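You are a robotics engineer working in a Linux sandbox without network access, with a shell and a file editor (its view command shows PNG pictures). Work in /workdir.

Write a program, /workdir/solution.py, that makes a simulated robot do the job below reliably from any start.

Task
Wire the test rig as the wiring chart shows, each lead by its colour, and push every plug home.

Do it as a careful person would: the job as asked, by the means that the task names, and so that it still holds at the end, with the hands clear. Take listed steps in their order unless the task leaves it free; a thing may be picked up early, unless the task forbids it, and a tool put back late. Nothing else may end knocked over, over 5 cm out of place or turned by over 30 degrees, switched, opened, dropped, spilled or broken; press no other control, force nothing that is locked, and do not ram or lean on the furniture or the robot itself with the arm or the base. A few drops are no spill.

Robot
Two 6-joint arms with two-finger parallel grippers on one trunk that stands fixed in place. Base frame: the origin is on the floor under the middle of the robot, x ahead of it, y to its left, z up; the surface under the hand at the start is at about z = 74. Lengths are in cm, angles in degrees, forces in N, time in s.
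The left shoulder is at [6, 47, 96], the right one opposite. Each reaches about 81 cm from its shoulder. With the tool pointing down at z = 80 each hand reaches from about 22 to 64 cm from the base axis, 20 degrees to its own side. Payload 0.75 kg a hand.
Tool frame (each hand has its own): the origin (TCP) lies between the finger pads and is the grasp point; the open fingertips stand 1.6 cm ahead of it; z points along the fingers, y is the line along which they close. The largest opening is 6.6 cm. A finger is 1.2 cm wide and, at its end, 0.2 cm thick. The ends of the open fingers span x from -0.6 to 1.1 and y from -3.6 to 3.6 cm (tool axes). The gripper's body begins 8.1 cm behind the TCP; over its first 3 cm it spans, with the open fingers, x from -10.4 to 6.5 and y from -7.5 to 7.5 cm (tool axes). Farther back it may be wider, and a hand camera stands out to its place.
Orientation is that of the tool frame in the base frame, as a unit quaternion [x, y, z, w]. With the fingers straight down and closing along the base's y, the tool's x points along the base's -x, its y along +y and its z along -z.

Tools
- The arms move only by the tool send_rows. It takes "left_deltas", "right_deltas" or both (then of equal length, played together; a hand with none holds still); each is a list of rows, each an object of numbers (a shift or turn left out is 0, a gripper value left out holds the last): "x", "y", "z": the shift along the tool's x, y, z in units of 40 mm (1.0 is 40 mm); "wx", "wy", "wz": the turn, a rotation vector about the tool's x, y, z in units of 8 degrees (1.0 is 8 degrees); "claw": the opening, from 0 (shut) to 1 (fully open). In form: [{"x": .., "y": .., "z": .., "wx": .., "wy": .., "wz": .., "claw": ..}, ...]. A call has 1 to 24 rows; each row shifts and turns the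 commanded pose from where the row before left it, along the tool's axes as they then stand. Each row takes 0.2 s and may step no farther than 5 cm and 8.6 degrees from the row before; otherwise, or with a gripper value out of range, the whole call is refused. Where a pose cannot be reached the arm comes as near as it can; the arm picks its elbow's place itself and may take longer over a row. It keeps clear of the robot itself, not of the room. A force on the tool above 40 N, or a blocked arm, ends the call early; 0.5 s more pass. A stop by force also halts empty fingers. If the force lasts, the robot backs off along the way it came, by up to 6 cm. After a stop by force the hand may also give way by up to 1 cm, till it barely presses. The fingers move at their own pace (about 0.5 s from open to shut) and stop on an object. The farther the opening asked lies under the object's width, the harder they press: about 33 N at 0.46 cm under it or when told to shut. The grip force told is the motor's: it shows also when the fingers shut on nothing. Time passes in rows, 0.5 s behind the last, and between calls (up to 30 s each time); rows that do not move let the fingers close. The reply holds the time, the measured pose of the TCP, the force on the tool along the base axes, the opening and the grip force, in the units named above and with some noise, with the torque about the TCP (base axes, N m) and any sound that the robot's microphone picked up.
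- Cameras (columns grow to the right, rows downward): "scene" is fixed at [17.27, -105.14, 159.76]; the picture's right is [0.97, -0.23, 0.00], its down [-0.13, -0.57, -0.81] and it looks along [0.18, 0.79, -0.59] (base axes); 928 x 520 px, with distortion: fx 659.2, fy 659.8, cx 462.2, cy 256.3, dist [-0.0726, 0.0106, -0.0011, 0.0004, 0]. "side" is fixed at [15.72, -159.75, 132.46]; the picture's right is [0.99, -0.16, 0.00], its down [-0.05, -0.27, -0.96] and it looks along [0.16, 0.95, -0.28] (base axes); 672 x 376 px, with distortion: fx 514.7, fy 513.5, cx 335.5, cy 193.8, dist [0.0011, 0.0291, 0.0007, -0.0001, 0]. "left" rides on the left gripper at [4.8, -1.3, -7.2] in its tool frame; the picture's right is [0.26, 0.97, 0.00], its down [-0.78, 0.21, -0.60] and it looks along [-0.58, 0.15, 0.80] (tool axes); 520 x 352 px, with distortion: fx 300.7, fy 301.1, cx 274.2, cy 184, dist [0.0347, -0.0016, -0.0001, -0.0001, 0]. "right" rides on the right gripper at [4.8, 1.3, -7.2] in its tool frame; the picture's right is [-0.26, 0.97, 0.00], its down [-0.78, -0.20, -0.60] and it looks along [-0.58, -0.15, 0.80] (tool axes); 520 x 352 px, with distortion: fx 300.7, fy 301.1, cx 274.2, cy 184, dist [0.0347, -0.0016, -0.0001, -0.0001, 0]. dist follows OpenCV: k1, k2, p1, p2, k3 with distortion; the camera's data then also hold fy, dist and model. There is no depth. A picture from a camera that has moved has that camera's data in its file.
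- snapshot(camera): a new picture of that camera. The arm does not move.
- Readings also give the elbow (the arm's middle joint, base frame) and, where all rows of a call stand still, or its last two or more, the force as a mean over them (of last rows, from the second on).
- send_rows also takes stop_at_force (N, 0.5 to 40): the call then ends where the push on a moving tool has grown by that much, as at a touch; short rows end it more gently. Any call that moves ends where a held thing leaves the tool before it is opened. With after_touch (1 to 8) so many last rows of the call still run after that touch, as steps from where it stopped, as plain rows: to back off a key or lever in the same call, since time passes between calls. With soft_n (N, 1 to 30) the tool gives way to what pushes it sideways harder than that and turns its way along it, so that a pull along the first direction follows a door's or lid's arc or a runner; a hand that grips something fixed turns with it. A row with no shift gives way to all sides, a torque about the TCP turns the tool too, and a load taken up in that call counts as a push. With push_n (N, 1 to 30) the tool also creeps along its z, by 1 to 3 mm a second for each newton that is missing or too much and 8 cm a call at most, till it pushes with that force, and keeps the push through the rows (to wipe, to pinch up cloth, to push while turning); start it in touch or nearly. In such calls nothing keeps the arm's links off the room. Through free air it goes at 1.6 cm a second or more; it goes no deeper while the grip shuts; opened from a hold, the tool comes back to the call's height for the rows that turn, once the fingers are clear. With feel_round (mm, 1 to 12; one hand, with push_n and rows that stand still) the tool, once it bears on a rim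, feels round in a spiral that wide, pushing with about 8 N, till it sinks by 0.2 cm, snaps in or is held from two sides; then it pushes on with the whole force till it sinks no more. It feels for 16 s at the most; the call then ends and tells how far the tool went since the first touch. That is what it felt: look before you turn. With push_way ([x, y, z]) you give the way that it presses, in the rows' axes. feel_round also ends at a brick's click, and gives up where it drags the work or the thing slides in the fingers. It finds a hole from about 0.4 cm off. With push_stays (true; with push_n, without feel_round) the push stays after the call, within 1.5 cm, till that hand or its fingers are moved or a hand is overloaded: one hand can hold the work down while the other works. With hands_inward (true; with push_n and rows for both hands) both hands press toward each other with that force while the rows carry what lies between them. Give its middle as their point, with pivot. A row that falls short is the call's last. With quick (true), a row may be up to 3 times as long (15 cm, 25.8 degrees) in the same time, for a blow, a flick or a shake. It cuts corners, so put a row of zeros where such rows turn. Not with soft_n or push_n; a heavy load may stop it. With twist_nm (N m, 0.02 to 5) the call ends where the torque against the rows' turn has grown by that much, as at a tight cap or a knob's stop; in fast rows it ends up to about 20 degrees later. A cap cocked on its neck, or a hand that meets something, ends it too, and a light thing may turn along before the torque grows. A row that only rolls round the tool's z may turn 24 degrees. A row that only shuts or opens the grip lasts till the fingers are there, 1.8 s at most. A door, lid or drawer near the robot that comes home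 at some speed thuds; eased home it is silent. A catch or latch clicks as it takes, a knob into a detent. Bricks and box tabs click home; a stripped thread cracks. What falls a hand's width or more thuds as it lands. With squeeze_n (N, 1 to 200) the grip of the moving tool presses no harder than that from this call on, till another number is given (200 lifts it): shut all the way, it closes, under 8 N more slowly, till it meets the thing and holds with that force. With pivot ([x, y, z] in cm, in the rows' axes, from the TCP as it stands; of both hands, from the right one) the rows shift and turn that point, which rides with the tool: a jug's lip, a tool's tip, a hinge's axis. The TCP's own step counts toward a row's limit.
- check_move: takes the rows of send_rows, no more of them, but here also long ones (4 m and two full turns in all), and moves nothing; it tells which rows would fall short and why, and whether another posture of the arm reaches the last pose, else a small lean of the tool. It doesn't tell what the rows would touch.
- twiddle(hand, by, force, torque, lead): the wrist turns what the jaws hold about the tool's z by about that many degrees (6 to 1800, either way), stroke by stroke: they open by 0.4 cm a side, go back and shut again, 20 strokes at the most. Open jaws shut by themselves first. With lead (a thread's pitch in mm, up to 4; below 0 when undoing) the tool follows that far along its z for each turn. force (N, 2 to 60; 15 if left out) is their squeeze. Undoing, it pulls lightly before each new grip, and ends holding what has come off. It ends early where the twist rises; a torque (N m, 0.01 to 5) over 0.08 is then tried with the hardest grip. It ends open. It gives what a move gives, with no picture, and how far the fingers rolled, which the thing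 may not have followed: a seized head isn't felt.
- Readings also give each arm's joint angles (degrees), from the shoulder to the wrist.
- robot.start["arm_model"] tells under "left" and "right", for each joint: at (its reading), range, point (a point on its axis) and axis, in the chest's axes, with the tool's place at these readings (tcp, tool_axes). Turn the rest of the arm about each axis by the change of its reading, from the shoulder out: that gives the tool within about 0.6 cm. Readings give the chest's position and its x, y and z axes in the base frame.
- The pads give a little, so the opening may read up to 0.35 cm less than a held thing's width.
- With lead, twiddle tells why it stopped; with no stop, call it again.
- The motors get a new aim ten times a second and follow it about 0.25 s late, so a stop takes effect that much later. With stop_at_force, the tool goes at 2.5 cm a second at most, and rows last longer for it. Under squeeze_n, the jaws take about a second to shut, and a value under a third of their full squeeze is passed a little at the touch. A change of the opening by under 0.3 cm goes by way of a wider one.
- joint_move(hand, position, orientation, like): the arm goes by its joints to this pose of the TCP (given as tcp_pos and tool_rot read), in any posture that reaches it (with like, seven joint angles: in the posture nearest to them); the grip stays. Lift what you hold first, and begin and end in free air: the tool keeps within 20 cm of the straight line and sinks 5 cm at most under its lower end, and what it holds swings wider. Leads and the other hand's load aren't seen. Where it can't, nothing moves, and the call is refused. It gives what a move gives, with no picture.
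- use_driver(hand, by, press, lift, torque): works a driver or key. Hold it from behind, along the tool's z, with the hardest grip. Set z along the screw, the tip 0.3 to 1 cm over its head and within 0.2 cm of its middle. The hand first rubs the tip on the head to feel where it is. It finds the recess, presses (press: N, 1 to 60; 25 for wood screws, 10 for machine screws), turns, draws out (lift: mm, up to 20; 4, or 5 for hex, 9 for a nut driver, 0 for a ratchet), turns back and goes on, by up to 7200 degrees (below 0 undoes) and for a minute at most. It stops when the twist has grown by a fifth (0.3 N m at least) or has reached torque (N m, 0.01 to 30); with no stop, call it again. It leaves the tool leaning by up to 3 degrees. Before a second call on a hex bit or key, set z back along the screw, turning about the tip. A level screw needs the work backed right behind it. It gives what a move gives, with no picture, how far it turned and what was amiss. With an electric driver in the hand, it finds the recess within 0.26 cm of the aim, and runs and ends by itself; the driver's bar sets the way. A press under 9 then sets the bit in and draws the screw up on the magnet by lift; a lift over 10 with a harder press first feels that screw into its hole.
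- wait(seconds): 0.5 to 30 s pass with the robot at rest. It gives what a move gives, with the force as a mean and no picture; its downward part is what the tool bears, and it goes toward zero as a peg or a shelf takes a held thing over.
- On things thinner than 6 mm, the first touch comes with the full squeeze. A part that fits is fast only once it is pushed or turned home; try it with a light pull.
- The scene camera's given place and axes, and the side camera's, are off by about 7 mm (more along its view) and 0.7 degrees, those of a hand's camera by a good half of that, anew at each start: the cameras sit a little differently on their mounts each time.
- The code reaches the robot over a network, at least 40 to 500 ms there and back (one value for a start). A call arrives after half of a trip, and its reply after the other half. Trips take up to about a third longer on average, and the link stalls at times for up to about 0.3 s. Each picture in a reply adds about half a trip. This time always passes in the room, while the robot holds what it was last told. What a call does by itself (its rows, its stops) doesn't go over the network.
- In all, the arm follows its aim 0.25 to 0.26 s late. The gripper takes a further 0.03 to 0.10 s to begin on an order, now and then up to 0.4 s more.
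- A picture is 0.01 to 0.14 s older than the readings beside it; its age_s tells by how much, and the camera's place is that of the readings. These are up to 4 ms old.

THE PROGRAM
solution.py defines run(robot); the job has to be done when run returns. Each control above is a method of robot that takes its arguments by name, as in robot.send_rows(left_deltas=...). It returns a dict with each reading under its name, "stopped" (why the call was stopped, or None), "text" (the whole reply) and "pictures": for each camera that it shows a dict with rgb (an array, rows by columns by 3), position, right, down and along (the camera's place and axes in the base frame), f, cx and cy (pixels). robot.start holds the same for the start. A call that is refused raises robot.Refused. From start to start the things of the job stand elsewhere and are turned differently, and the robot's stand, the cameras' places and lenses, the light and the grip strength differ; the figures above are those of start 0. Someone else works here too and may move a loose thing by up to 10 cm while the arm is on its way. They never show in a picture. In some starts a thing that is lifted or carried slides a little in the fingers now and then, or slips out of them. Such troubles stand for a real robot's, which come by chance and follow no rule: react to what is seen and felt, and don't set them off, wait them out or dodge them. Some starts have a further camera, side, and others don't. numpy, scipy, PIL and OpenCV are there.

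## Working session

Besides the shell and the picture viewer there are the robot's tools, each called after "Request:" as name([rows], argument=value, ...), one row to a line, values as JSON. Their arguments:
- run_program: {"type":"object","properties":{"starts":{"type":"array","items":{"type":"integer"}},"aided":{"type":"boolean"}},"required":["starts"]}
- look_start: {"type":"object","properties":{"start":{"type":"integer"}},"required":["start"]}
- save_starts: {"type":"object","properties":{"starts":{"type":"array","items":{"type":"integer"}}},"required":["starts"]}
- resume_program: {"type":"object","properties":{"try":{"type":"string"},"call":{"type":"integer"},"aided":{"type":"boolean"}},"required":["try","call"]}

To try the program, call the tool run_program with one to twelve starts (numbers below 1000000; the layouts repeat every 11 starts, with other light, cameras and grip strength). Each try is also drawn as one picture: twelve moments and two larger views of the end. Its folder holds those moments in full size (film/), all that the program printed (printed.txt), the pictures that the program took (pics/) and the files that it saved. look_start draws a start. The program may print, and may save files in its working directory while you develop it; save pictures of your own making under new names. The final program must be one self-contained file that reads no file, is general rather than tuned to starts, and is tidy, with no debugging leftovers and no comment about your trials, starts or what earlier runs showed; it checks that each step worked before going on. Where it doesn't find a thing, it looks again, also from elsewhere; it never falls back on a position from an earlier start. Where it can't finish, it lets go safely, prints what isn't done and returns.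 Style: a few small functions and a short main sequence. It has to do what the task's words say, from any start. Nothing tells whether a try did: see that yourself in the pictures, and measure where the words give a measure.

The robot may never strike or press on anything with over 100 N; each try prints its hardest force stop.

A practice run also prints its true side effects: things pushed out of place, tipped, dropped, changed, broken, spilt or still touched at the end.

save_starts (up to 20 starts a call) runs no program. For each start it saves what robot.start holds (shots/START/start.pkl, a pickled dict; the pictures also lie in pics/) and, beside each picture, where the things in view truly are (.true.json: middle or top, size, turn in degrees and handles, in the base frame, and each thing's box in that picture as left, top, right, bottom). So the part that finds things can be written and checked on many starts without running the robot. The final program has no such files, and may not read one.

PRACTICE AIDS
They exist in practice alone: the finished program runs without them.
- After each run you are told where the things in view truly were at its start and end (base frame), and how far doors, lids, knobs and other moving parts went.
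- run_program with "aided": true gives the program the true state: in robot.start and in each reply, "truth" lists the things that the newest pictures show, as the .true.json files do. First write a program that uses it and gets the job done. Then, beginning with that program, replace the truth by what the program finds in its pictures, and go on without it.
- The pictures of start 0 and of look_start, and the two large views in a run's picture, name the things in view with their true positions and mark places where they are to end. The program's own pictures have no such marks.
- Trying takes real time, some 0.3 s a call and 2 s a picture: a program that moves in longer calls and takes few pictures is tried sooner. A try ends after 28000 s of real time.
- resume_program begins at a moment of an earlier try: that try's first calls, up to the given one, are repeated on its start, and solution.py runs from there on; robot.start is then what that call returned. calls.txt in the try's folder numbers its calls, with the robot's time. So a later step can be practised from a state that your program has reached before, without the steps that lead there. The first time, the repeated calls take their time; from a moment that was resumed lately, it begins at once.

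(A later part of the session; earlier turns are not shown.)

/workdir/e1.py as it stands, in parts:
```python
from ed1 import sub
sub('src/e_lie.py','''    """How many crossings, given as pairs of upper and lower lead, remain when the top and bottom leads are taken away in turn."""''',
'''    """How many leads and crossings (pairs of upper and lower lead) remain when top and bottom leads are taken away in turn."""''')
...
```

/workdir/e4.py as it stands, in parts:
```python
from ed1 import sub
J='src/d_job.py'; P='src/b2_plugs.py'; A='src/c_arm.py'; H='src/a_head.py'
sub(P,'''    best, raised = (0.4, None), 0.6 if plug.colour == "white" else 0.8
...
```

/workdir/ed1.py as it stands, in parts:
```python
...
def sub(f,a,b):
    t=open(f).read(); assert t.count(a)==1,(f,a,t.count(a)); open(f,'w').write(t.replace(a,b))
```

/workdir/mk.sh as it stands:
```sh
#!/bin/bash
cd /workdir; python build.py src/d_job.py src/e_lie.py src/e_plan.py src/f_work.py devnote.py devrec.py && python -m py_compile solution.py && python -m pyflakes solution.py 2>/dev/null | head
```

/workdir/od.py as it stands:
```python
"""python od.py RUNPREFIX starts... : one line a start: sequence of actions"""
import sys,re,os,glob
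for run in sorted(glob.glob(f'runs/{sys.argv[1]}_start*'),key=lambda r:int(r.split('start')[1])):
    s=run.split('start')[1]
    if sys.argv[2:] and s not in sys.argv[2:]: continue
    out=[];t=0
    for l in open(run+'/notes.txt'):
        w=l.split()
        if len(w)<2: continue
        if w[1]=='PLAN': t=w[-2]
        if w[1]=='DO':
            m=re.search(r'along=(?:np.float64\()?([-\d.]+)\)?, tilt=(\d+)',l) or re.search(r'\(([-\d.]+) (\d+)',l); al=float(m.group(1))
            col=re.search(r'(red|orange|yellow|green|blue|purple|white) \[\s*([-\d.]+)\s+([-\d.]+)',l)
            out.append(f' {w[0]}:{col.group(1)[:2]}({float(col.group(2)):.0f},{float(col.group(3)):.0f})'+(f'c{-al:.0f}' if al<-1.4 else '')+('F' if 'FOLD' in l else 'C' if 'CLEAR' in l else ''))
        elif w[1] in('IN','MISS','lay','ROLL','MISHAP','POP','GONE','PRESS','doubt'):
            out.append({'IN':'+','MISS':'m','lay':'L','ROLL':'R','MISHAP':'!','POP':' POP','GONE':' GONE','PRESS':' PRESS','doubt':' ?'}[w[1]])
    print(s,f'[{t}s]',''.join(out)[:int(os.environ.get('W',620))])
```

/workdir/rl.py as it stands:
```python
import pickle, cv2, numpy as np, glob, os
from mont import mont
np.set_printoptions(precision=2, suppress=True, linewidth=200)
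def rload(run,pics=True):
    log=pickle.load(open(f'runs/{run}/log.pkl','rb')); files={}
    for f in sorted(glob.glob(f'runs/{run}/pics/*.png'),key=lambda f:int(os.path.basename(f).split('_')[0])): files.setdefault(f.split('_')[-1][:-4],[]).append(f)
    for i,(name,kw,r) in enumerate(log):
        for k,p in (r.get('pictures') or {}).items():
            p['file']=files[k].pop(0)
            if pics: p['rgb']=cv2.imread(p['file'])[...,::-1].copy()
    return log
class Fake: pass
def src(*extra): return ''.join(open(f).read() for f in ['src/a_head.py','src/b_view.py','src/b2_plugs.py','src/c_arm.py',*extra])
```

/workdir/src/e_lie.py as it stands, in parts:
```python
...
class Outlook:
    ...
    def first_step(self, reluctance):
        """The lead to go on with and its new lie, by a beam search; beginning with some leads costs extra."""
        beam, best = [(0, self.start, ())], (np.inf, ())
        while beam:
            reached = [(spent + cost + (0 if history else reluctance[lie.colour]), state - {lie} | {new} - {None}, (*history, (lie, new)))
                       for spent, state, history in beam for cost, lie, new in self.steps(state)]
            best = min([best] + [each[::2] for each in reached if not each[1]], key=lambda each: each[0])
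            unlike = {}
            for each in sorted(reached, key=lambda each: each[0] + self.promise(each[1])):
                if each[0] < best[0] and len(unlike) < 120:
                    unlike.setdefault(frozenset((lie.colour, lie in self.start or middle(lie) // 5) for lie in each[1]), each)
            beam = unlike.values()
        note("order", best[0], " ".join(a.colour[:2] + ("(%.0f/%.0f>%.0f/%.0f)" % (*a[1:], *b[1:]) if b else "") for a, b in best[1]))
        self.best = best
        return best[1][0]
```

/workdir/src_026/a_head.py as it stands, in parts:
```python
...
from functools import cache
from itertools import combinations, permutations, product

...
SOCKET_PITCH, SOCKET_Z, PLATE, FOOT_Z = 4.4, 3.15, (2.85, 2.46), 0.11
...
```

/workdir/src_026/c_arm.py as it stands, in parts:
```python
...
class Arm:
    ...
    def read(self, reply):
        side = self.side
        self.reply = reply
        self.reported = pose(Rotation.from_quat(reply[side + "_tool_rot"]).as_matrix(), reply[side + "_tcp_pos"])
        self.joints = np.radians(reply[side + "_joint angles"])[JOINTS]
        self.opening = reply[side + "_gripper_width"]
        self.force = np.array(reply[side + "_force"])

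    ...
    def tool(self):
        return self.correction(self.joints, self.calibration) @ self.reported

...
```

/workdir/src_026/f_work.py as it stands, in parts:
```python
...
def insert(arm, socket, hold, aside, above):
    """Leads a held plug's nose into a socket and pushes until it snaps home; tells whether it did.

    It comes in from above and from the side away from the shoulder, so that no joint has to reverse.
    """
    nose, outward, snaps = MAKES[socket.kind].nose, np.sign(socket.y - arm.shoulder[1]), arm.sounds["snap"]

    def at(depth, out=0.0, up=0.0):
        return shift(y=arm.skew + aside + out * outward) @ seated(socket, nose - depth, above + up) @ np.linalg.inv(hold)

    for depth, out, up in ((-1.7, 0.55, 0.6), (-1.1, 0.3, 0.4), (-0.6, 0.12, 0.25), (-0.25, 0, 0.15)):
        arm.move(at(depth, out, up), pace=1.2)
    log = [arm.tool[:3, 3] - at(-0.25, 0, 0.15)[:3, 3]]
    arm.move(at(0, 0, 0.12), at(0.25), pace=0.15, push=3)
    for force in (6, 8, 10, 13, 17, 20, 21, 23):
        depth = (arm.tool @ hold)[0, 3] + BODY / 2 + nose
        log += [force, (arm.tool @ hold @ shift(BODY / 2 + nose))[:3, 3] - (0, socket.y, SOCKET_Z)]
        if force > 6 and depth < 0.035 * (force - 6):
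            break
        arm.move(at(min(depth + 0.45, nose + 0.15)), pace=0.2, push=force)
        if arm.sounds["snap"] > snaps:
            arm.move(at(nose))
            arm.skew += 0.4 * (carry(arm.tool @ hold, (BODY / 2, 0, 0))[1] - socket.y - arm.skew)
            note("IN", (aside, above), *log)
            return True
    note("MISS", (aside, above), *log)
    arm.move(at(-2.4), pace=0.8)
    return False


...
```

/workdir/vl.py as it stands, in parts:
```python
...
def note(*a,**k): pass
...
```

```bash
cd /workdir && W=1500 python od.py 026; for s in 66 67 68 69 70 71 72 73 74 75 76 87; do echo $s; grep -E "gaps|PRESS|POP|GONE|MISHAP" runs/026_start$s/notes.txt | cut -c1-200; cat runs/026_start$s/printed.txt; done; cat t38.out | tail -3
```

```text
66 [975s]  54:gr(-7,-43)CL 70:gr(-7,-37)CL 93:re(-7,41)CL 109:re(-7,36)CL 136:ye(-5,-21)+ 163:ye(-6,-17)m+ 209:or(-8,16)m+ 243:or(-10,11)+ ? 285:pu(-6,-1)CL 300:pu(-10,-0)CL ? 323:pu(-7,1)CL 354:bl(-18,24)mmm+ 401:bl(-14,15)mmm+ 456:wh(-9,-7)+ 484:wh(-10,-11)m+ 521:re(-7,46)+ 546:re(-8,52)+ 572:pu(-7,-18)+ 596:pu(-8,-23)+ 622:gr(-7,-42)+ 646:gr(-7,-46)+ PRESS PRESS PRESS PRESS PRESS PRESS PRESS PRESS PRESS
67 [916s]  54:wh(-8,-9)FL 84:gr(-8,-44)CL 100:gr(-9,-37)CL 123:re(-10,40)CL 137:re(-10,35)CL 159:or(-5,18)+ 184:or(-8,11)+ 221:ye(-10,-27)m+ 257:ye(-13,-22)+ 290:pu(-9,-1)L 320:pu(-9,-4)+ 345:pu(-11,3)+ 383:bl(-14,19)c3L 408:bl(-18,23)+ 432:bl(-11,16)+ 465:wh(-5,2)+ 494:wh(-10,-12)+ 521:gr(-7,-42)+ 546:gr(-8,-47)+ 575:re(-7,46)+ 599:re(-8,51)+
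68 [1174s]  53:re(-7,38)FL 78:gr(-15,-41)CL 92:gr(-13,-33)CL 116:ye(-7,-25)+ 144:ye(-10,-20)+ 177:wh(-5,-13)CL 202:pu(-3,-1)c3CL 218:pu(-6,-3)CL 237:pu(-7,2)CL 268:bl(-3,26)CL 286:bl(-4,33)CL 321:re(-5,44)CL 337:re(-8,29)CL 362:or(-12,18)+ 387:or(-11,13)+ 422:wh(-7,-7)CL 447:bl(-8,6)+ 472:bl(-9,2)+ 506:wh(-7,-4)+ 534:wh(-8,-10)+ 565:re(-7,47)+ 589:re(-8,52)+ 615:pu(-6,-17)mm+ 656:pu(-8,-22)+ 681:gr(-7,-42)+ 705:gr(-8,-46)+
69 [824s]  54:ye(-10,-24)CL 71:ye(-12,-20)CL 97:pu(-12,-4)CL 115:pu(-10,-1)CL 146:or(-4,5)CL 162:or(-6,11)CL 190:bl(-10,20)+ 215:bl(-9,25)+ 250:re(-5,33)+ 275:re(-8,37)+ 306:or(-7,3)+ 334:or(-11,-0)+ 366:wh(-3,-8)+ 393:wh(-5,-10)+ 423:pu(-7,-20)m+ 455:pu(-8,-24)+ 482:gr(-4,-32)+ 507:gr(-8,-36)+ 538:ye(-7,-43)+ 564:ye(-8,-47)+
70 [984s]  53:or(-11,14)FL 80:gr(-3,-38)CL 95:gr(-4,-43)CL 119:ye(-7,-22)CL 136:ye(-14,-26)CL 164:pu(-5,-9)CL 182:pu(-7,-8)CL 213:bl(-7,21)CL 230:bl(-11,26)CL 262:re(-10,38)CL 276:re(-13,33)CL 300:or(-10,23)+ 323:or(-15,10)+ 359:bl(-7,4)+ 383:bl(-8,0)+ 415:wh(-13,-10)+ 444:wh(-10,-13)+ 475:re(-7,46)+ 500:re(-8,51)+ 526:pu(-7,-23)m+ 559:pu(-8,-27)+ 588:gr(-7,-34)+ 614:gr(-7,-37)+ 642:ye(-7,-45)m+ 676:ye(-9,-49)+
71 [793s]  53:re(-11,44)CL 67:re(-10,38)CL 88:gr(-9,-43)CL 104:gr(-8,-38)CL 126:ye(-12,-24)+ 153:ye(-9,-19)+ 187:or(-11,9)+ 213:or(-14,7)+ 252:pu(-4,-2)CL 270:pu(-6,-0)CL 301:bl(-3,11)+ 326:bl(-4,17)+ 356:wh(-8,-7)m+ 394:wh(-10,-11)+ 425:re(-7,46)+ 449:re(-7,51)+ 476:pu(-6,-17)m+ 512:pu(-8,-22)m+ 546:gr(-7,-42)+ 571:gr(-7,-46)+
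72 [1264s]  53:re(-8,44)CL 67:re(-11,38)CL 89:or(-13,16)CL 106:or(-11,11)CL 139:wh(-8,-10)CL 159:wh(-12,-11)CL 193:bl(-8,26)CL 207:bl(-7,20)CL 231:gr(-4,-25)CL 247:gr(-5,-29)CL 273:ye(-14,-27)+ 300:ye(-14,-20)+ 327:gr(-8,-9)+ 352:gr(-6,-15)+ 384:pu(-5,-3)L 410:pu(-8,-1)CL 435:pu(-7,-3)+ 462:pu(-7,2)+ 494:wh(-8,14)+ 519:wh(-6,8)+ 546:bl(-7,22)+ 571:bl(-8,27)+ 600:or(-8,39)+ 623:or(-6,34)+ 650:re(-7,46)+ 674:re(-7,51)+
73 [1215s]  54:wh(-11,-14)FL 83:or(-10,11)FL 112:gr(-2,-43)CL 128:gr(-4,-38)CL 150:ye(-9,-25)+ 176:ye(-6,-20)m+ 217:wh(-12,-8)CL 233:wh(-11,-21)CL 260:pu(-3,-2)CL 275:pu(-8,-5)CL 293:pu(-10,2)CL 326:or(-12,16)CL 357:bl(-3,23)+ 383:bl(-5,28)+ 419:re(-4,35)+ 444:re(-4,39)c4L 459:re(-9,37)+ 489:or(-7,3)mmmm+ 550:or(-10,0)+ 583:wh(-8,-8)+ 611:wh(-8,-11)+ 642:pu(-7,-17)mmmmmmmmL 748:pu(-6,-7)+ 773:pu(-8,-22)+ 798:gr(-7,-42)+ 822:gr(-7,-47)+
74 [1155s]  55:wh(-6,-8)FL 83:re(-10,43)CL 97:re(-13,37)CL 112:re(-14,42)CL 135:gr(-10,-42)CL 151:gr(-11,-36)CL 176:bl(-4,28)CL 190:bl(-4,33)CL 214:or(-4,18)CL 231:or(-6,14)CL 262:ye(-4,-29)+ 287:ye(-6,-23)+ 320:pu(-4,-1)+ 345:pu(-7,4)! 357:pu(-7,4)! 381:pu(-7,3)+ 417:wh(-5,0)+ 445:wh(-10,-11)+ 474:bl(-7,25)m+ 507:bl(-7,28)+ 535:gr(-7,-42)+ 561:gr(-7,-47)+ 588:or(-8,41)+ 611:or(-7,35)+ 639:re(-7,46)+ 666:re(-8,51)+
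75 [1264s]  53:bl(-7,20)CL 69:bl(-9,26)CL 93:re(-11,39)CL 109:re(-8,34)CL 133:or(-10,8)+ 158:or(-11,3)+ 202:ye(-6,-28)CL 219:ye(-6,-29)CL 247:pu(-4,-3)CL 263:pu(-9,-4)CL 281:pu(-5,1)CL 313:bl(-7,23)+ 337:bl(-7,17)+ 368:wh(-14,-6)L 395:wh(-13,0)+ 424:wh(-11,-9)+ 453:re(-7,46)+ 478:re(-8,51)+ 504:pu(-7,-20)+ 529:pu(-8,-25)+ 556:gr(-15,-31)+ 581:gr(-11,-36)+ 610:ye(-7,-49)+ 635:ye(-8,-52)m+
76 [1080s]  53:or(-10,15)FL 83:re(-5,41)CL 99:re(-6,36)CL 124:ye(-15,-25)CL 141:ye(-16,-19)CL 168:wh(-5,-14)CL 182:wh(-8,-10)CL 212:pu(-8,-1)+ 238:pu(-8,7)L 253:or(-7,10)m+ 284:or(-15,12)+ 309:pu(-8,-1)m+ 357:bl(-8,21)+ 382:bl(-6,22)+ 406:wh(-7,-22)L 437:wh(-13,-9)L 470:wh(-8,-26)L 501:wh(-12,0)+ 530:wh(-12,-12)+ 556:gr(-6,-33)+ 583:gr(-7,-37)+ 611:ye(-8,-45)m+ 643:ye(-8,-48)m+ 678:re(-7,46)+ 702:re(-8,51)+
87 [1215s]  53:or(-10,15)FL 83:re(-5,41)CL 99:re(-7,36)CL 124:ye(-15,-25)CL 140:ye(-15,-20)CL 168:wh(-5,-14)CL 182:wh(-9,-9)CL 212:pu(-8,-1)+ 237:pu(-9,7)L 252:or(-7,10)+ 275:or(-15,13)+ 301:pu(-8,-1)+ 342:bl(-7,19)c3L 367:bl(-4,24)+ 390:bl(-10,19)+ 416:wh(-7,-22)L 447:wh(-13,-9)+ 473:wh(-8,-26)L 488:wh(-9,-11)+ 519:gr(-6,-33)+ 545:gr(-7,-37)+ 573:ye(-7,-44)+ 598:ye(-8,-48)+ 626:re(-7,46)+ 650:re(-8,52)+
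66
684 gaps [ 0.21  0.21  0.18  0.16  0.25  0.18  0.17  0.2   0.23 -0.01  0.03  0.03 -0.03 -0.03]
689 PRESS SUPPLY socket 1 0.21 1.23
701 PRESS SUPPLY socket 2 0.21 1.21
713 PRESS SCANNER socket 1 0.18 1.20
725 PRESS SCANNER socket 2 0.16 1.48
737 PRESS CAMERA socket 1 0.25 1.74
749 PRESS CONTROLLER socket 1 0.18 1.18
761 PRESS CONTROLLER socket 2 0.17 1.53
773 PRESS CONTROLLER socket 3 0.20 1.71
786 PRESS CONTROLLER socket 4 0.23 1.70
810 gaps [ 0.14  0.09  0.15  0.12  0.12  0.15  0.14 -0.53  0.09  0.01  0.02  0.   -0.02 -0.08]
67
636 gaps [-0.06  0.03 -0.05  0.03  0.01  0.08 -0.03 -0.07  0.01 -0.03  0.09  0.06  0.    0.02]
68
743 gaps [-0.05 -0.04 -0.07 -0.03 -0.01  0.07 -0.03 -0.02  0.02  0.05  0.14  0.04 -0.02 -0.03]
69
603 gaps [-0.06 -0.08  0.11  0.04  0.04  0.01  0.02 -0.05  0.01 -0.01 -0.01  0.02 -0.03 -0.04]
70
714 gaps [ 0.05 -0.05 -0.05  0.04 -0.05 -0.03 -0.01 -0.03  0.06 -0.01 -0.01  0.1   0.05  0.01]
71
609 gaps [-0.05 -0.02 -0.05  0.03 -0.03  0.01 -0.01  0.01  0.08 -0.09  0.08  0.02 -0.02  0.08]
72
713 gaps [-0.02 -0.02  0.05  0.   -0.02 -0.01 -0.04 -0.03 -0.02 -0.05  0.03 -0.01  0.02  0.07]
73
861 gaps [-0.04 -0.03 -0.06 -0.02  0.05 -0.06 -0.04 -0.03  0.01 -0.03  0.05  0.03 -0.04  0.04]
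74
349 MISHAP a finger came down on something
361 MISHAP a finger came down on something
702 gaps [ 0.03  0.03 -0.03 -0.    0.    0.01 -0.04 -0.07 -0.02 -0.    0.07  0.13 -0.05  0.06]
Trouble: a finger came down on something
Trouble: a finger came down on something
75
683 gaps [-0.04 -0.05 -0.05  0.    0.03 -0.02 -0.    0.01  0.06  0.    0.11 -0.03  0.04 -0.02]
76
738 gaps [-0.04  0.02  0.03 -0.02  0.07  0.05  0.06 -0.    0.07  0.03  0.07  0.02 -0.03  0.05]
87
686 gaps [-0.05 -0.07  0.03 -0.02  0.01 -0.03  0.05  0.01  0.02  0.03  0.04  0.06 -0.02  0.04]
025_start63 137
025_start64 156
025_start65 197
```

View /workdir/runs/026_start76/film.png

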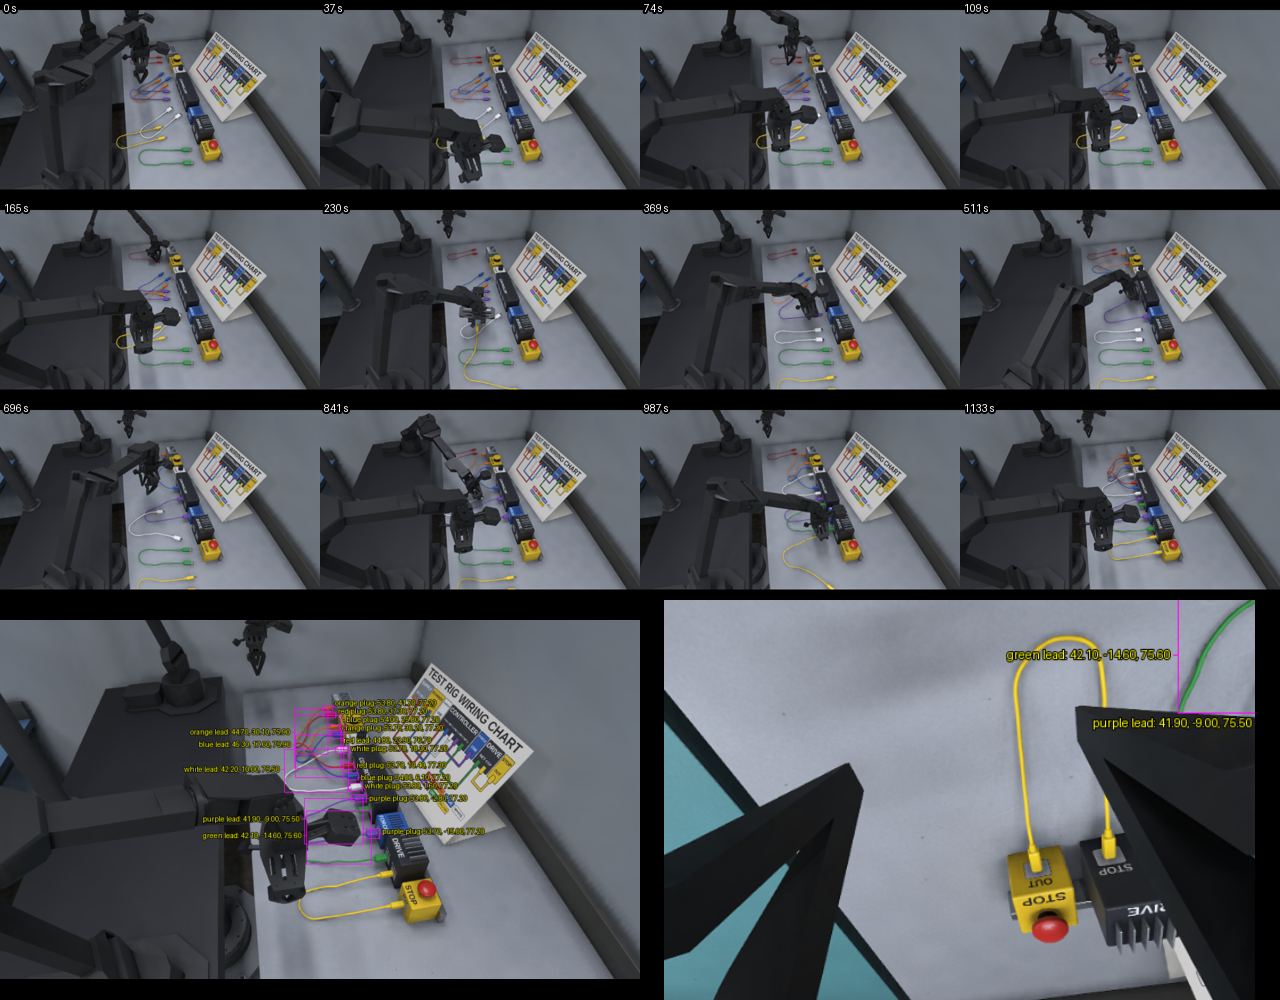

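```bash
cd /workdir && cat ed1.py && python - <<'E'
from ed1 import sub
sub('src/a_head.py','from itertools import combinations, permutations, product','from itertools import combinations, product')
sub('src/f_work.py','    log = [arm.tool[:3, 3] - at(-0.25, 0, 0.15)[:3, 3]]\n','    log = [arm.tool[:3, 3] - at(-0.25, 0, 0.15)[:3, 3]]  # dev\n')
sub('src/f_work.py',' - (0, socket.y, SOCKET_Z)]\n        if force > 6',' - (0, socket.y, SOCKET_Z)]  # dev\n        if force > 6')
sub('src/e_lie.py','        self.best = best\n','        self.best = best  # dev\n')
E
cat > fin.py <<'E'
import re,ast
mods='a_head b_view b2_plugs c_arm d_job e_lie e_plan f_work'.split()
text=''.join(open(f'src/{m}.py').read() for m in mods)
lines=[l for l in text.split('\n') if not re.match(r'\s*note\(',l) and not l.rstrip().endswith('# dev')]
text='\n'.join(lines)
text=re.sub(r'\n+(# -{20,})',r'\n\n\n\1',text)
text=re.sub(r'\n{4,}','\n\n\n',text).rstrip('\n')+'\n'
ast.parse(text)
assert 'note(' not in text
open('final.py','w').write(text)
print(len(text.split('\n')),'lines; longest',max(map(len,text.split('\n'))))
E
python fin.py; python -m pyflakes final.py; cat t38.py; cat t37.py; cat jl.py
```

```text
import re
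def sub(f,a,b):
    t=open(f).read(); assert t.count(a)==1,(f,a,t.count(a)); open(f,'w').write(t.replace(a,b))
2081 lines; longest 144
"""cache wide-prior rig fits of all glances"""
from jl import *
import sys,pickle,os
cv2.setNumThreads(1)
for run in sys.argv[1:]:
    V=views(run); out={}
    for k in sorted(V):
        d=V[k]; pic=dict(d['lens']); pic['rgb']=cv2.imread(d['file'] or logof(run)[k][2]['pictures'][d['side']]['file'])[...,::-1].copy()
        v=View(pic,d['joints'],d['opening']); v.pose=d['pose']
        v=v.without(d['tic'],finger_solids(v.opening)).without(np.linalg.inv(d['pose']),[carry(seated(s),hull(s.kind)) for s in SOCKETS if s.name in d['done']])
        guess=np.linalg.inv(d['pose']); fit=None
        if v.sees(v.project(RIG.points)).sum()>=30:
            lever=derivative(lambda step: step_between(guess,nudge(step)@guess),np.zeros(6)); cov=lever@spread(0.7,0.3)@lever.T
            fits=[fit_outline(v,v.rgb,s,lambda _:RIG,cov,(7,4,3,2)) for s in [guess]]
            if fits[0].share<0.7: fits+=[fit_outline(v,v.rgb,s,lambda _:RIG,cov,(7,4,3,2)) for s in rig_guesses(v,guess,cov,24)]
            fit=tuple(max(fits,key=lambda f:f.agreeing))
        out[k]=dict(side=d['side'],joints=v.joints,reported=v.reported,fit=fit,cal=d['cal'],kind=d['kind'],opening=d['opening'],arms=d['arms'])
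    os.makedirs('cache',exist_ok=True); pickle.dump(out,open(f'cache/{run}.pkl','wb')); print(run,len(out),flush=True)
import re,glob,numpy as np,collections,sys
rows=[]
for f in sorted(sum([glob.glob(f'runs/{r}_start*/notes.txt') for r in sys.argv[1:]],[])):
    cur=None;per=collections.defaultdict(list)
    for l in open(f):
        t=l.split()
        if t[1]=='DO': cur=dict(run=f[5:16],arm=t[2],tilt=int(t[4]),y=t[-1],col=t[9],m=0,reg8=0)
        if t[1]=='reg' and t[2]=='8' and cur: cur['reg8']+=1
        if t[1]=='MISS': cur['m']+=1
        if t[1]=='IN':
            v=np.array([list(map(float,x.split())) for x in re.findall(r'\[(.*?)\]',l)]); cur['v']=v[-1]; rows.append(cur); per[cur['arm']].append('%.2f%s'%(v[-1][1],'m'*cur['m']))
    print(f[5:16],'L',' '.join(per['left']),'| R',' '.join(per['right']))
d=collections.defaultdict(list)
for r in rows: d[r['arm'],float(r['y'])].append(r)
for k in sorted(d):
    v=np.array([r['v'] for r in d[k]]); print(k,len(v),'misses',sum(r['m'] for r in d[k]),'with',sum(r['m']>0 for r in d[k]),'yz mean',v[:,1:].mean(0).round(2),'sd',v[:,1:].std(0).round(2),'reg8',sum(r['reg8'] for r in d[k]))
from vl import *
for _m in ('d_job','e_lie','e_plan','f_work'): exec(compile(open(f'src/{_m}.py').read(),_m,'exec'))
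import time,functools
@functools.lru_cache(60)
def gv(run,i): return getview(run,i)
@functools.lru_cache(4)
def startof(run):
    st=rload(run,False)[0][2]
    for p in st['pictures'].values(): p['rgb']=cv2.imread(p['file'])[...,::-1].copy()
    return st
def paint(job):
    for v in job.views[::-1]:
        s=shows_well(v,CELLS); job.table[:,s]=colours_in(v,CELLS[s])
def jobat(run,i):
    V=views(run); i=max(k for k in V if k<=i); d=V[i]
    r=Fake(); r.start=startof(run); job=Job(r); by={s.name:s for s in SOCKETS}
    job.wiring={by[n]:c for n,c in d['wiring'].items()}; job.done={by[n] for n in d['done']}; job.setbacks=Counter(d['setbacks'])
    job.views=[gv(run,k) for k in d['views']]; paint(job); job.plugs=[Plug(c,k,p,q,gv(run,j)) for c,k,p,q,j in d['plugs']]
    for a,s in zip(job.arms,d['arms']): a.__dict__.update(s)
    job.parked={a for a in job.arms if a.side in d['parked']}; job.index=i
    return job

def mosaic(job,s=6,xr=(2,-32),yr=(52,-48)):
    ys,xs=np.meshgrid(np.arange(yr[0],yr[1],-1/s),np.arange(xr[0],xr[1],-1/s)); P=np.dstack([xs,ys,0.4+0*xs])
    im=np.zeros(P.shape,np.uint8); want=np.ones(xs.shape,bool)
    for v in job.views:
        m=want&shows_well(v,P); im[m]=sample(v.picture['rgb'],v.project(P[m]))[:,::-1]; want&=~m
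    for v in job.views:
        m=want&v.sees(v.project(P)); im[m]=0.5*sample(v.picture['rgb'],v.project(P[m]))[:,::-1]; want&=~m
    px=lambda p:(int((yr[0]-p[1])*s),int((xr[0]-p[0])*s))
    for k in SOCKETS: cv2.circle(im,px((0.8,k.y)),5,BGR[job.wiring[k]],-1 if k in job.done else 1)
    return im,px
BGR=dict(red=(0,0,255),orange=(0,140,255),yellow=(0,255,255),green=(0,200,0),blue=(255,80,0),purple=(255,0,160),white=(255,255,255))
def first_plan(run):
    for l in open(f'runs/{run}/notes.txt'):
        t=l.split()
        if t[1]=='PLAN': return int(t[0])
python3.13: No module named pyflakes
```

```bash
cd /workdir && grep -E " reg | MISS| IN | seat " runs/026_start66/notes.txt | cut -c1-260 | head -120
```

```text
155 IN (0 0) [ 0.02 -0.02  0.04] 6 [ 0.31 -0.01  0.08] 8 [0.72 0.02 0.05] 10 [0.95 0.01 0.07]
159 seat STOP socket 1 26 0.63 0.99 [0.07 0.   0.03] 1.06 16.09
177 MISS (0 0) [-0.03  0.06  0.06] 6 [-0.   0.  -0.1] 8 [ 0.02  0.01 -0.12]
190 IN (0 0.15) [-0.13 -0.05 -0.02] 6 [0.1  0.07 0.2 ] 8 [0.14 0.08 0.17] 10 [0.16 0.08 0.16] 13 [0.68 0.03 0.21] 17 [0.9  0.01 0.17] 20 [1.14 0.   0.11]
194 seat DRIVE socket 2 35 0.85 0.99 [-0.   -0.01  0.01] 1.50 16.05
218 reg 1 1.20 14 0.39 [ 0.01 -0.01  0.  ]
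218 reg 8 1.20 19 0.54 [0.33 0.02 0.71]
224 MISS (0 0) [ 0.1  -0.07 -0.  ] 6 [ 0.02  0.04 -0.04] 8 [ 0.04  0.04 -0.06]
235 IN (0 0.15) [0.04 0.01 0.04] 6 [ 0.26 -0.01  0.34] 8 [ 0.4  -0.01  0.33] 10 [ 0.5  -0.01  0.29] 13 [ 0.66 -0.    0.23]
239 seat SUPPLY socket 1 32 0.71 0.99 [-0.05 -0.04  0.03] -1.00 15.56
251 reg 8 1.10 28 0.60 [0.51 0.42 0.19]
259 IN (0 0) [ 0.07  0.08 -0.02] 6 [ 0.27 -0.01  0.06] 8 [0.62 0.01 0.03]
263 seat SCANNER socket 1 28 0.76 0.99 [-0.   -0.05  0.03] -1.74 15.07
279 reg 1 0.90 36 0.18 [0.08 0.01 0.07]
279 reg 8 0.90 206 0.99 [ 0.26 -0.08  0.82]
281 reg 1 1.30 21 0.15 [-0.06  0.07 -0.05]
281 reg 8 1.30 140 0.99 [-0.51  0.57 -0.01]
316 reg 1 0.90 35 0.19 [ 0.01 -0.01  0.01]
316 reg 8 0.90 182 0.97 [ 0.21 -0.2   1.18]
361 reg 1 1.10 9 0.22 [-0.05  0.02 -0.05]
361 reg 8 1.10 28 0.67 [ 0.56 -0.5  -0.08]
367 MISS (0 0) [ 0.03 -0.08 -0.01] 6 [-0.12 -0.15 -0.14] 8 [-0.1  -0.15 -0.17]
374 MISS (0 0.15) [-0.08  0.01 -0.03] 6 [-0.11 -0.14 -0.06] 8 [-0.09 -0.12 -0.12]
377 reg 1 1.10 2 0.04 [-0.02  0.02 -0.01]
377 reg 8 1.10 29 0.57 [ 0.17 -0.72 -0.13]
383 MISS (-0.20 0) [-0.08  0.07  0.01] 6 [-0.13 -0.31 -0.2 ] 8 [-0.11 -0.31 -0.23]
393 IN (0.20 0) [ 0.1  -0.   -0.05] 6 [ 0.22  0.19 -0.01] 8 [0.62 0.18 0.01] 10 [ 0.99  0.17 -0.04]
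397 seat SCANNER socket 1 35 0.88 0.99 [-0.29  0.11  0.07] -1.41 15.69
397 seat SCANNER socket 2 45 0.98 0.99 [-0.28  0.15  0.04] 0.06 14.96
409 reg 1 1.10 20 0.44 [-0.09  0.04 -0.11]
409 reg 8 1.10 38 0.83 [-0.38  0.35 -0.29]
415 MISS (0 0) [ 0.02 -0.16 -0.12] 6 [-0.22 -0.24 -0.02] 8 [-0.17 -0.29 -0.08]
422 MISS (0 0.15) [ 0.02 -0.09  0.07] 6 [-0.19 -0.07  0.13] 8 [-0.16 -0.05  0.1 ]
425 reg 1 1.10 23 0.40 [-0.09  0.02 -0.13]
425 reg 8 1.10 37 0.62 [ 0.05  0.52 -0.01]
431 MISS (-0.20 0) [-0.03  0.04 -0.  ] 6 [-0.17 -0.57 -0.14] 8 [-0.16 -0.57 -0.16]
442 IN (0.20 0) [-0.01 -0.05 -0.01] 6 [ 0.2   0.26 -0.06] 8 [ 0.54  0.28 -0.08] 10 [ 0.71  0.26 -0.14] 13 [ 0.92  0.27 -0.09]
446 seat CONTROLLER socket 2 43 0.93 0.99 [-0.31  0.17  0.02] -0.18 14.87
474 IN (0 0) [ 0.07  0.1  -0.08] 6 [0.13 0.16 0.02] 8 [0.35 0.16 0.02]
478 seat CAMERA socket 1 46 1.00 0.99 [-0.29  0.07  0.02] 0.32 15.19
492 reg 1 1.10 57 0.59 [-0.03  0.06 -0.09]
498 MISS (0 0) [-0.04 -0.06  0.01] 6 [-0.26 -0.02 -0.12] 8 [-0.26 -0.   -0.29]
507 IN (0 0.15) [-0.2  -0.01 -0.24] 6 [-0.    0.03 -0.01] 8 [ 0.24  0.1  -0.01]
511 seat CONTROLLER socket 2 38 0.86 0.99 [-0.17  0.15  0.04] -1.00 15.57
511 seat CONTROLLER socket 3 45 1.00 0.99 [-0.27  0.11  0.05] -0.04 14.92
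538 IN (0 0) [0.   0.02 0.01] 6 [ 0.17  0.09 -0.09] 8 [ 0.32  0.12 -0.19] 10 [ 0.54  0.11 -0.19]
542 seat SUPPLY socket 2 41 0.95 0.99 [-0.22  0.04 -0.02] -0.23 15.36
542 seat SUPPLY socket 1 41 0.95 0.99 [-0.24  0.01  0.07] -0.74 16.10
555 reg 1 1.10 23 0.59 [-0.02  0.01 -0.05]
555 reg 8 1.10 23 0.57 [-0.25  0.2  -0.07]
563 IN (0 0) [-0.07 -0.08  0.07] 6 [0.16 0.1  0.1 ] 8 [0.35 0.13 0.12]
567 seat CONTROLLER socket 1 35 0.81 0.99 [-0.14  0.11 -0.01] -0.33 15.11
588 IN (0 0) [ 0.01 -0.13 -0.02] 6 [-0.01  0.1   0.06] 8 [ 0.26 -0.    0.1 ]
592 seat CONTROLLER socket 3 43 0.98 0.98 [-0.17 -0.04  0.07] 0.41 14.75
592 seat CONTROLLER socket 4 34 0.76 0.93 [-0.06  0.02  0.04] -0.62 15.42
612 IN (0 0) [0.11 0.24 0.08] 6 [ 0.1  -0.17  0.04] 8 [ 0.43 -0.08  0.02] 10 [ 0.67 -0.03  0.02]
616 seat FORCE socket 1 39 1.00 0.95 [-0.03  0.01  0.04] 0.42 16.01
630 reg 1 1.00 17 0.45 [-0. -0.  0.]
630 reg 8 1.00 22 0.54 [-0.13 -0.14 -0.03]
638 IN (0 0) [-0.07 -0.06  0.  ] 6 [ 0.38 -0.01  0.19] 8 [0.84 0.03 0.11]
642 seat STOP socket 1 28 0.70 0.99 [ 0.03 -0.02  0.01] -0.17 17.65
642 seat DRIVE socket 1 39 0.87 0.96 [-0.    0.01  0.  ] -0.23 15.93
642 seat DRIVE socket 2 33 0.82 0.99 [-0.04 -0.02  0.05] 0.90 16.56
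664 IN (0 0) [-0.09 -0.19 -0.14] 6 [ 0.36 -0.06  0.05] 8 [ 0.83 -0.02  0.02] 10 [ 1.12 -0.    0.03]
668 seat CONTROLLER socket 5 37 0.84 0.96 [0.01 0.02 0.01] 0.16 15.89
671 seat SUPPLY socket 2 41 0.95 0.99 [-0.21  0.1  -0.02] 2.31 18.48
671 seat SUPPLY socket 1 32 0.73 0.99 [-0.21  0.04  0.04] -1.67 19.15
673 reg 1 0.90 21 0.54 [-0.02  0.   -0.01]
673 reg 8 0.90 27 0.77 [ 0.17  0.06 -0.19]
673 seat SCANNER socket 1 39 0.89 0.99 [-0.18  0.    0.07] -2.32 19.26
673 seat SCANNER socket 2 43 1.00 0.99 [-0.16  0.04  0.03] 0.59 18.58
675 seat CAMERA socket 1 47 1.00 0.99 [-0.33  0.07  0.02] 0.34 19.50
677 seat CONTROLLER socket 2 39 0.87 0.99 [-0.17  0.09 -0.01] 0.97 18.67
677 seat CONTROLLER socket 1 38 0.84 0.99 [-0.18  0.1   0.02] -0.01 19.32
679 seat CONTROLLER socket 3 47 1.00 0.99 [-0.28  0.04  0.03] -0.12 19.22
679 seat CONTROLLER socket 4 47 1.00 0.93 [-0.23  0.12  0.04] 0.77 18.47
682 seat DRIVE socket 1 37 0.84 0.93 [-0.03 -0.    0.01] -0.16 20.24
682 seat FORCE socket 1 41 0.95 0.94 [-0.03 -0.02  0.03] -0.60 19.05
684 seat STOP socket 1 27 0.68 0.99 [ 0.03 -0.01  0.05] 0.49 20.42
684 seat DRIVE socket 2 29 0.71 0.99 [ 0.03 -0.03  0.  ] -2.08 19.25
697 seat SUPPLY socket 1 33 0.77 0.99 [-0.09  0.03  0.04] -2.58 15.30
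709 seat SUPPLY socket 2 41 0.95 0.99 [-0.13  0.04  0.01] -1.12 15.21
709 seat SUPPLY socket 1 38 0.88 0.99 [-0.12  0.02  0.08] -2.19 15.90
721 seat SCANNER socket 1 31 0.79 0.99 [-0.11 -0.    0.04] -2.27 15.27
733 seat SCANNER socket 1 30 0.81 0.99 [-0.13 -0.01  0.05] -1.28 15.81
733 seat SCANNER socket 2 44 1.00 0.99 [-0.12  0.01  0.05] 0.12 15.13
745 seat CAMERA socket 1 46 1.00 0.99 [-0.15  0.05  0.05] -0.26 15.17
757 seat CONTROLLER socket 1 36 0.84 0.99 [-0.14  0.05  0.01] -0.42 15.17
769 seat CONTROLLER socket 2 36 0.80 0.99 [-0.16  0.06 -0.01] -1.00 15.14
769 seat CONTROLLER socket 1 40 0.93 0.99 [-0.24  0.07  0.05] -0.58 15.84
781 seat CONTROLLER socket 2 34 0.77 0.99 [-0.21  0.08  0.07] -0.92 16.00
781 seat CONTROLLER socket 3 42 0.93 0.99 [-0.27  0.1  -0.02] -0.87 15.30
794 seat CONTROLLER socket 2 36 0.84 0.99 [-0.03 -0.01  0.03] -1.23 14.67
794 seat CONTROLLER socket 5 39 0.89 0.94 [-0.01 -0.03  0.01] 0.49 16.67
794 seat CONTROLLER socket 4 34 0.74 0.94 [-0.09  0.04  0.07] 0.99 16.00
794 seat FORCE socket 1 30 0.86 0.93 [-0.02 -0.01  0.04] 1.39 17.86
797 seat SUPPLY socket 2 41 0.95 0.99 [-0.09  0.1  -0.01] 1.50 18.54
797 seat SUPPLY socket 1 38 0.86 0.99 [-0.14  0.02  0.07] -3.11 19.22
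799 seat SCANNER socket 1 37 0.88 0.99 [-0.15 -0.02  0.07] -2.23 19.28
799 seat SCANNER socket 2 45 1.00 0.99 [-0.12  0.02  0.04] 0.25 18.58
801 seat CAMERA socket 1 47 1.00 0.99 [-0.2   0.05  0.02] 0.06 19.15
803 seat CONTROLLER socket 2 40 0.89 0.99 [-0.14  0.06 -0.02] 1.17 18.71
803 seat CONTROLLER socket 1 35 0.80 0.99 [-0.15  0.05 -0.01] -0.49 19.39
805 reg 1 0.90 12 0.19 [0.03 0.03 0.04]
805 reg 8 0.90 57 0.74 [-0.1  -0.09  0.42]
805 seat CONTROLLER socket 3 33 0.70 0.99 [ 0.45 -0.33 -0.  ] -0.58 19.27
805 seat CONTROLLER socket 4 8 0.18 0.58 [-0.44 -0.03 -0.  ] -1.95 18.58
808 seat DRIVE socket 1 34 0.74 0.94 [-0.    0.01  0.03] -1.26 19.13
808 seat DRIVE socket 2 30 0.75 0.99 [ 0.02 -0.01  0.04] 1.62 19.82
810 reg 8 0.90 29 0.83 [-0.02 -0.08 -0.31]
810 seat STOP socket 1 21 0.53 0.99 [ 0.08 -0.04  0.01] -2.10 19.45
```

```bash
cd /workdir && (nohup python t38.py 026_start66 026_start67 026_start68 026_start69 026_start70 026_start71 > t38a.out 2>&1 &) ; python t38.py 026_start73 026_start72 026_start74 026_start75 026_start76 026_start87; cat t38a.out; ls cache; cat vl.py | head -40
```

```text
026_start73 177
026_start72 162
026_start74 155
026_start75 149
026_start76 161
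026_start87 151
026_start66 153
026_start67 141
026_start68 166
026_start69 132
026_start70 157
026_start71 125
024_start44.pkl
024_start45.pkl
024_start46.pkl
024_start47.pkl
024_start48.pkl
024_start49.pkl
024_start50.pkl
024_start51.pkl
024_start52.pkl
024_start53.pkl
024_start54.pkl
025_start55.pkl
025_start56.pkl
025_start57.pkl
025_start58.pkl
025_start59.pkl
025_start60.pkl
025_start61.pkl
025_start62.pkl
025_start63.pkl
025_start64.pkl
025_start65.pkl
026_start66.pkl
026_start67.pkl
026_start68.pkl
026_start69.pkl
026_start70.pkl
026_start71.pkl
026_start72.pkl
026_start73.pkl
026_start74.pkl
026_start75.pkl
026_start76.pkl
026_start87.pkl
from rl import *
def note(*a,**k): pass
exec(src())
KIND=dict(orange='dc',red='dc',blue='net',white='usb',purple='usb',green='net',yellow='jack')
_c={}
def views(run):
    if run not in _c: _c[run]=pickle.load(open(f'runs/{run}/views.pkl','rb'))
    return _c[run]
import functools
@functools.lru_cache(4)
def logof(run): return rload(run,False)
def hull(kind): return np.r_[body_corners(kind), [(-BODY / 2 - RELIEF, y, z) for y in (-0.3, 0.3) for z in (-0.3, 0.3)]]
def getview(run,i,hide=True):
    V=views(run); i=max(k for k in V if k<=i); d=V[i]
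    pic=dict(d['lens']); pic['rgb']=cv2.imread(d['file'] or logof(run)[i][2]['pictures'][d['side']]['file'])[...,::-1].copy()
    v=View(pic,d['joints'],d['opening']); v.pose=d['pose']; v.index=i; v.tic=d['tic']; v.side=d['side']
    w=v.without(d['tic'],finger_solids(v.opening)); v.maps=w.maps=colour_maps(w)
    v.done=w.done=[s for s in SOCKETS if s.name in d['done']]
    if not hide: return v
    return w.without(np.linalg.inv(v.pose),[carry(seated(s),hull(s.kind)) for s in w.done])
def draw(v,plugs=(),lines=(),text='',z=1):
    im=cv2.resize(v.picture['rgb'][...,::-1],None,fx=z,fy=z,interpolation=cv2.INTER_CUBIC); tx=[]
    for p in plugs:
        f=np.linalg.solve(v.pose,p.pose); px=(v.pixels(f,plug_outline(f,p.kind).points)+.5)*z
        for x,y in px: cv2.circle(im,(int(x),int(y)),1 if z>1 else 0,(0,255,0) if p.colour!='green' else (255,0,255),-1)
        tx.append((px.mean(0),'%.2f'%p.quality))
    for L in lines:
        for x,y in (v.project(L)+.5)*z: cv2.circle(im,(int(x),int(y)),2,(255,255,0),-1)
    im=im[::-1,::-1].copy(); H,W=im.shape[:2]
    for (x,y),t in tx: cv2.putText(im,t,(int(W-x+12),int(H-y-14)),0,.45,(0,255,255),1)
    cv2.putText(im,f'{v.index} {text}',(5,18),0,.6,(0,255,255),2); return im
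```

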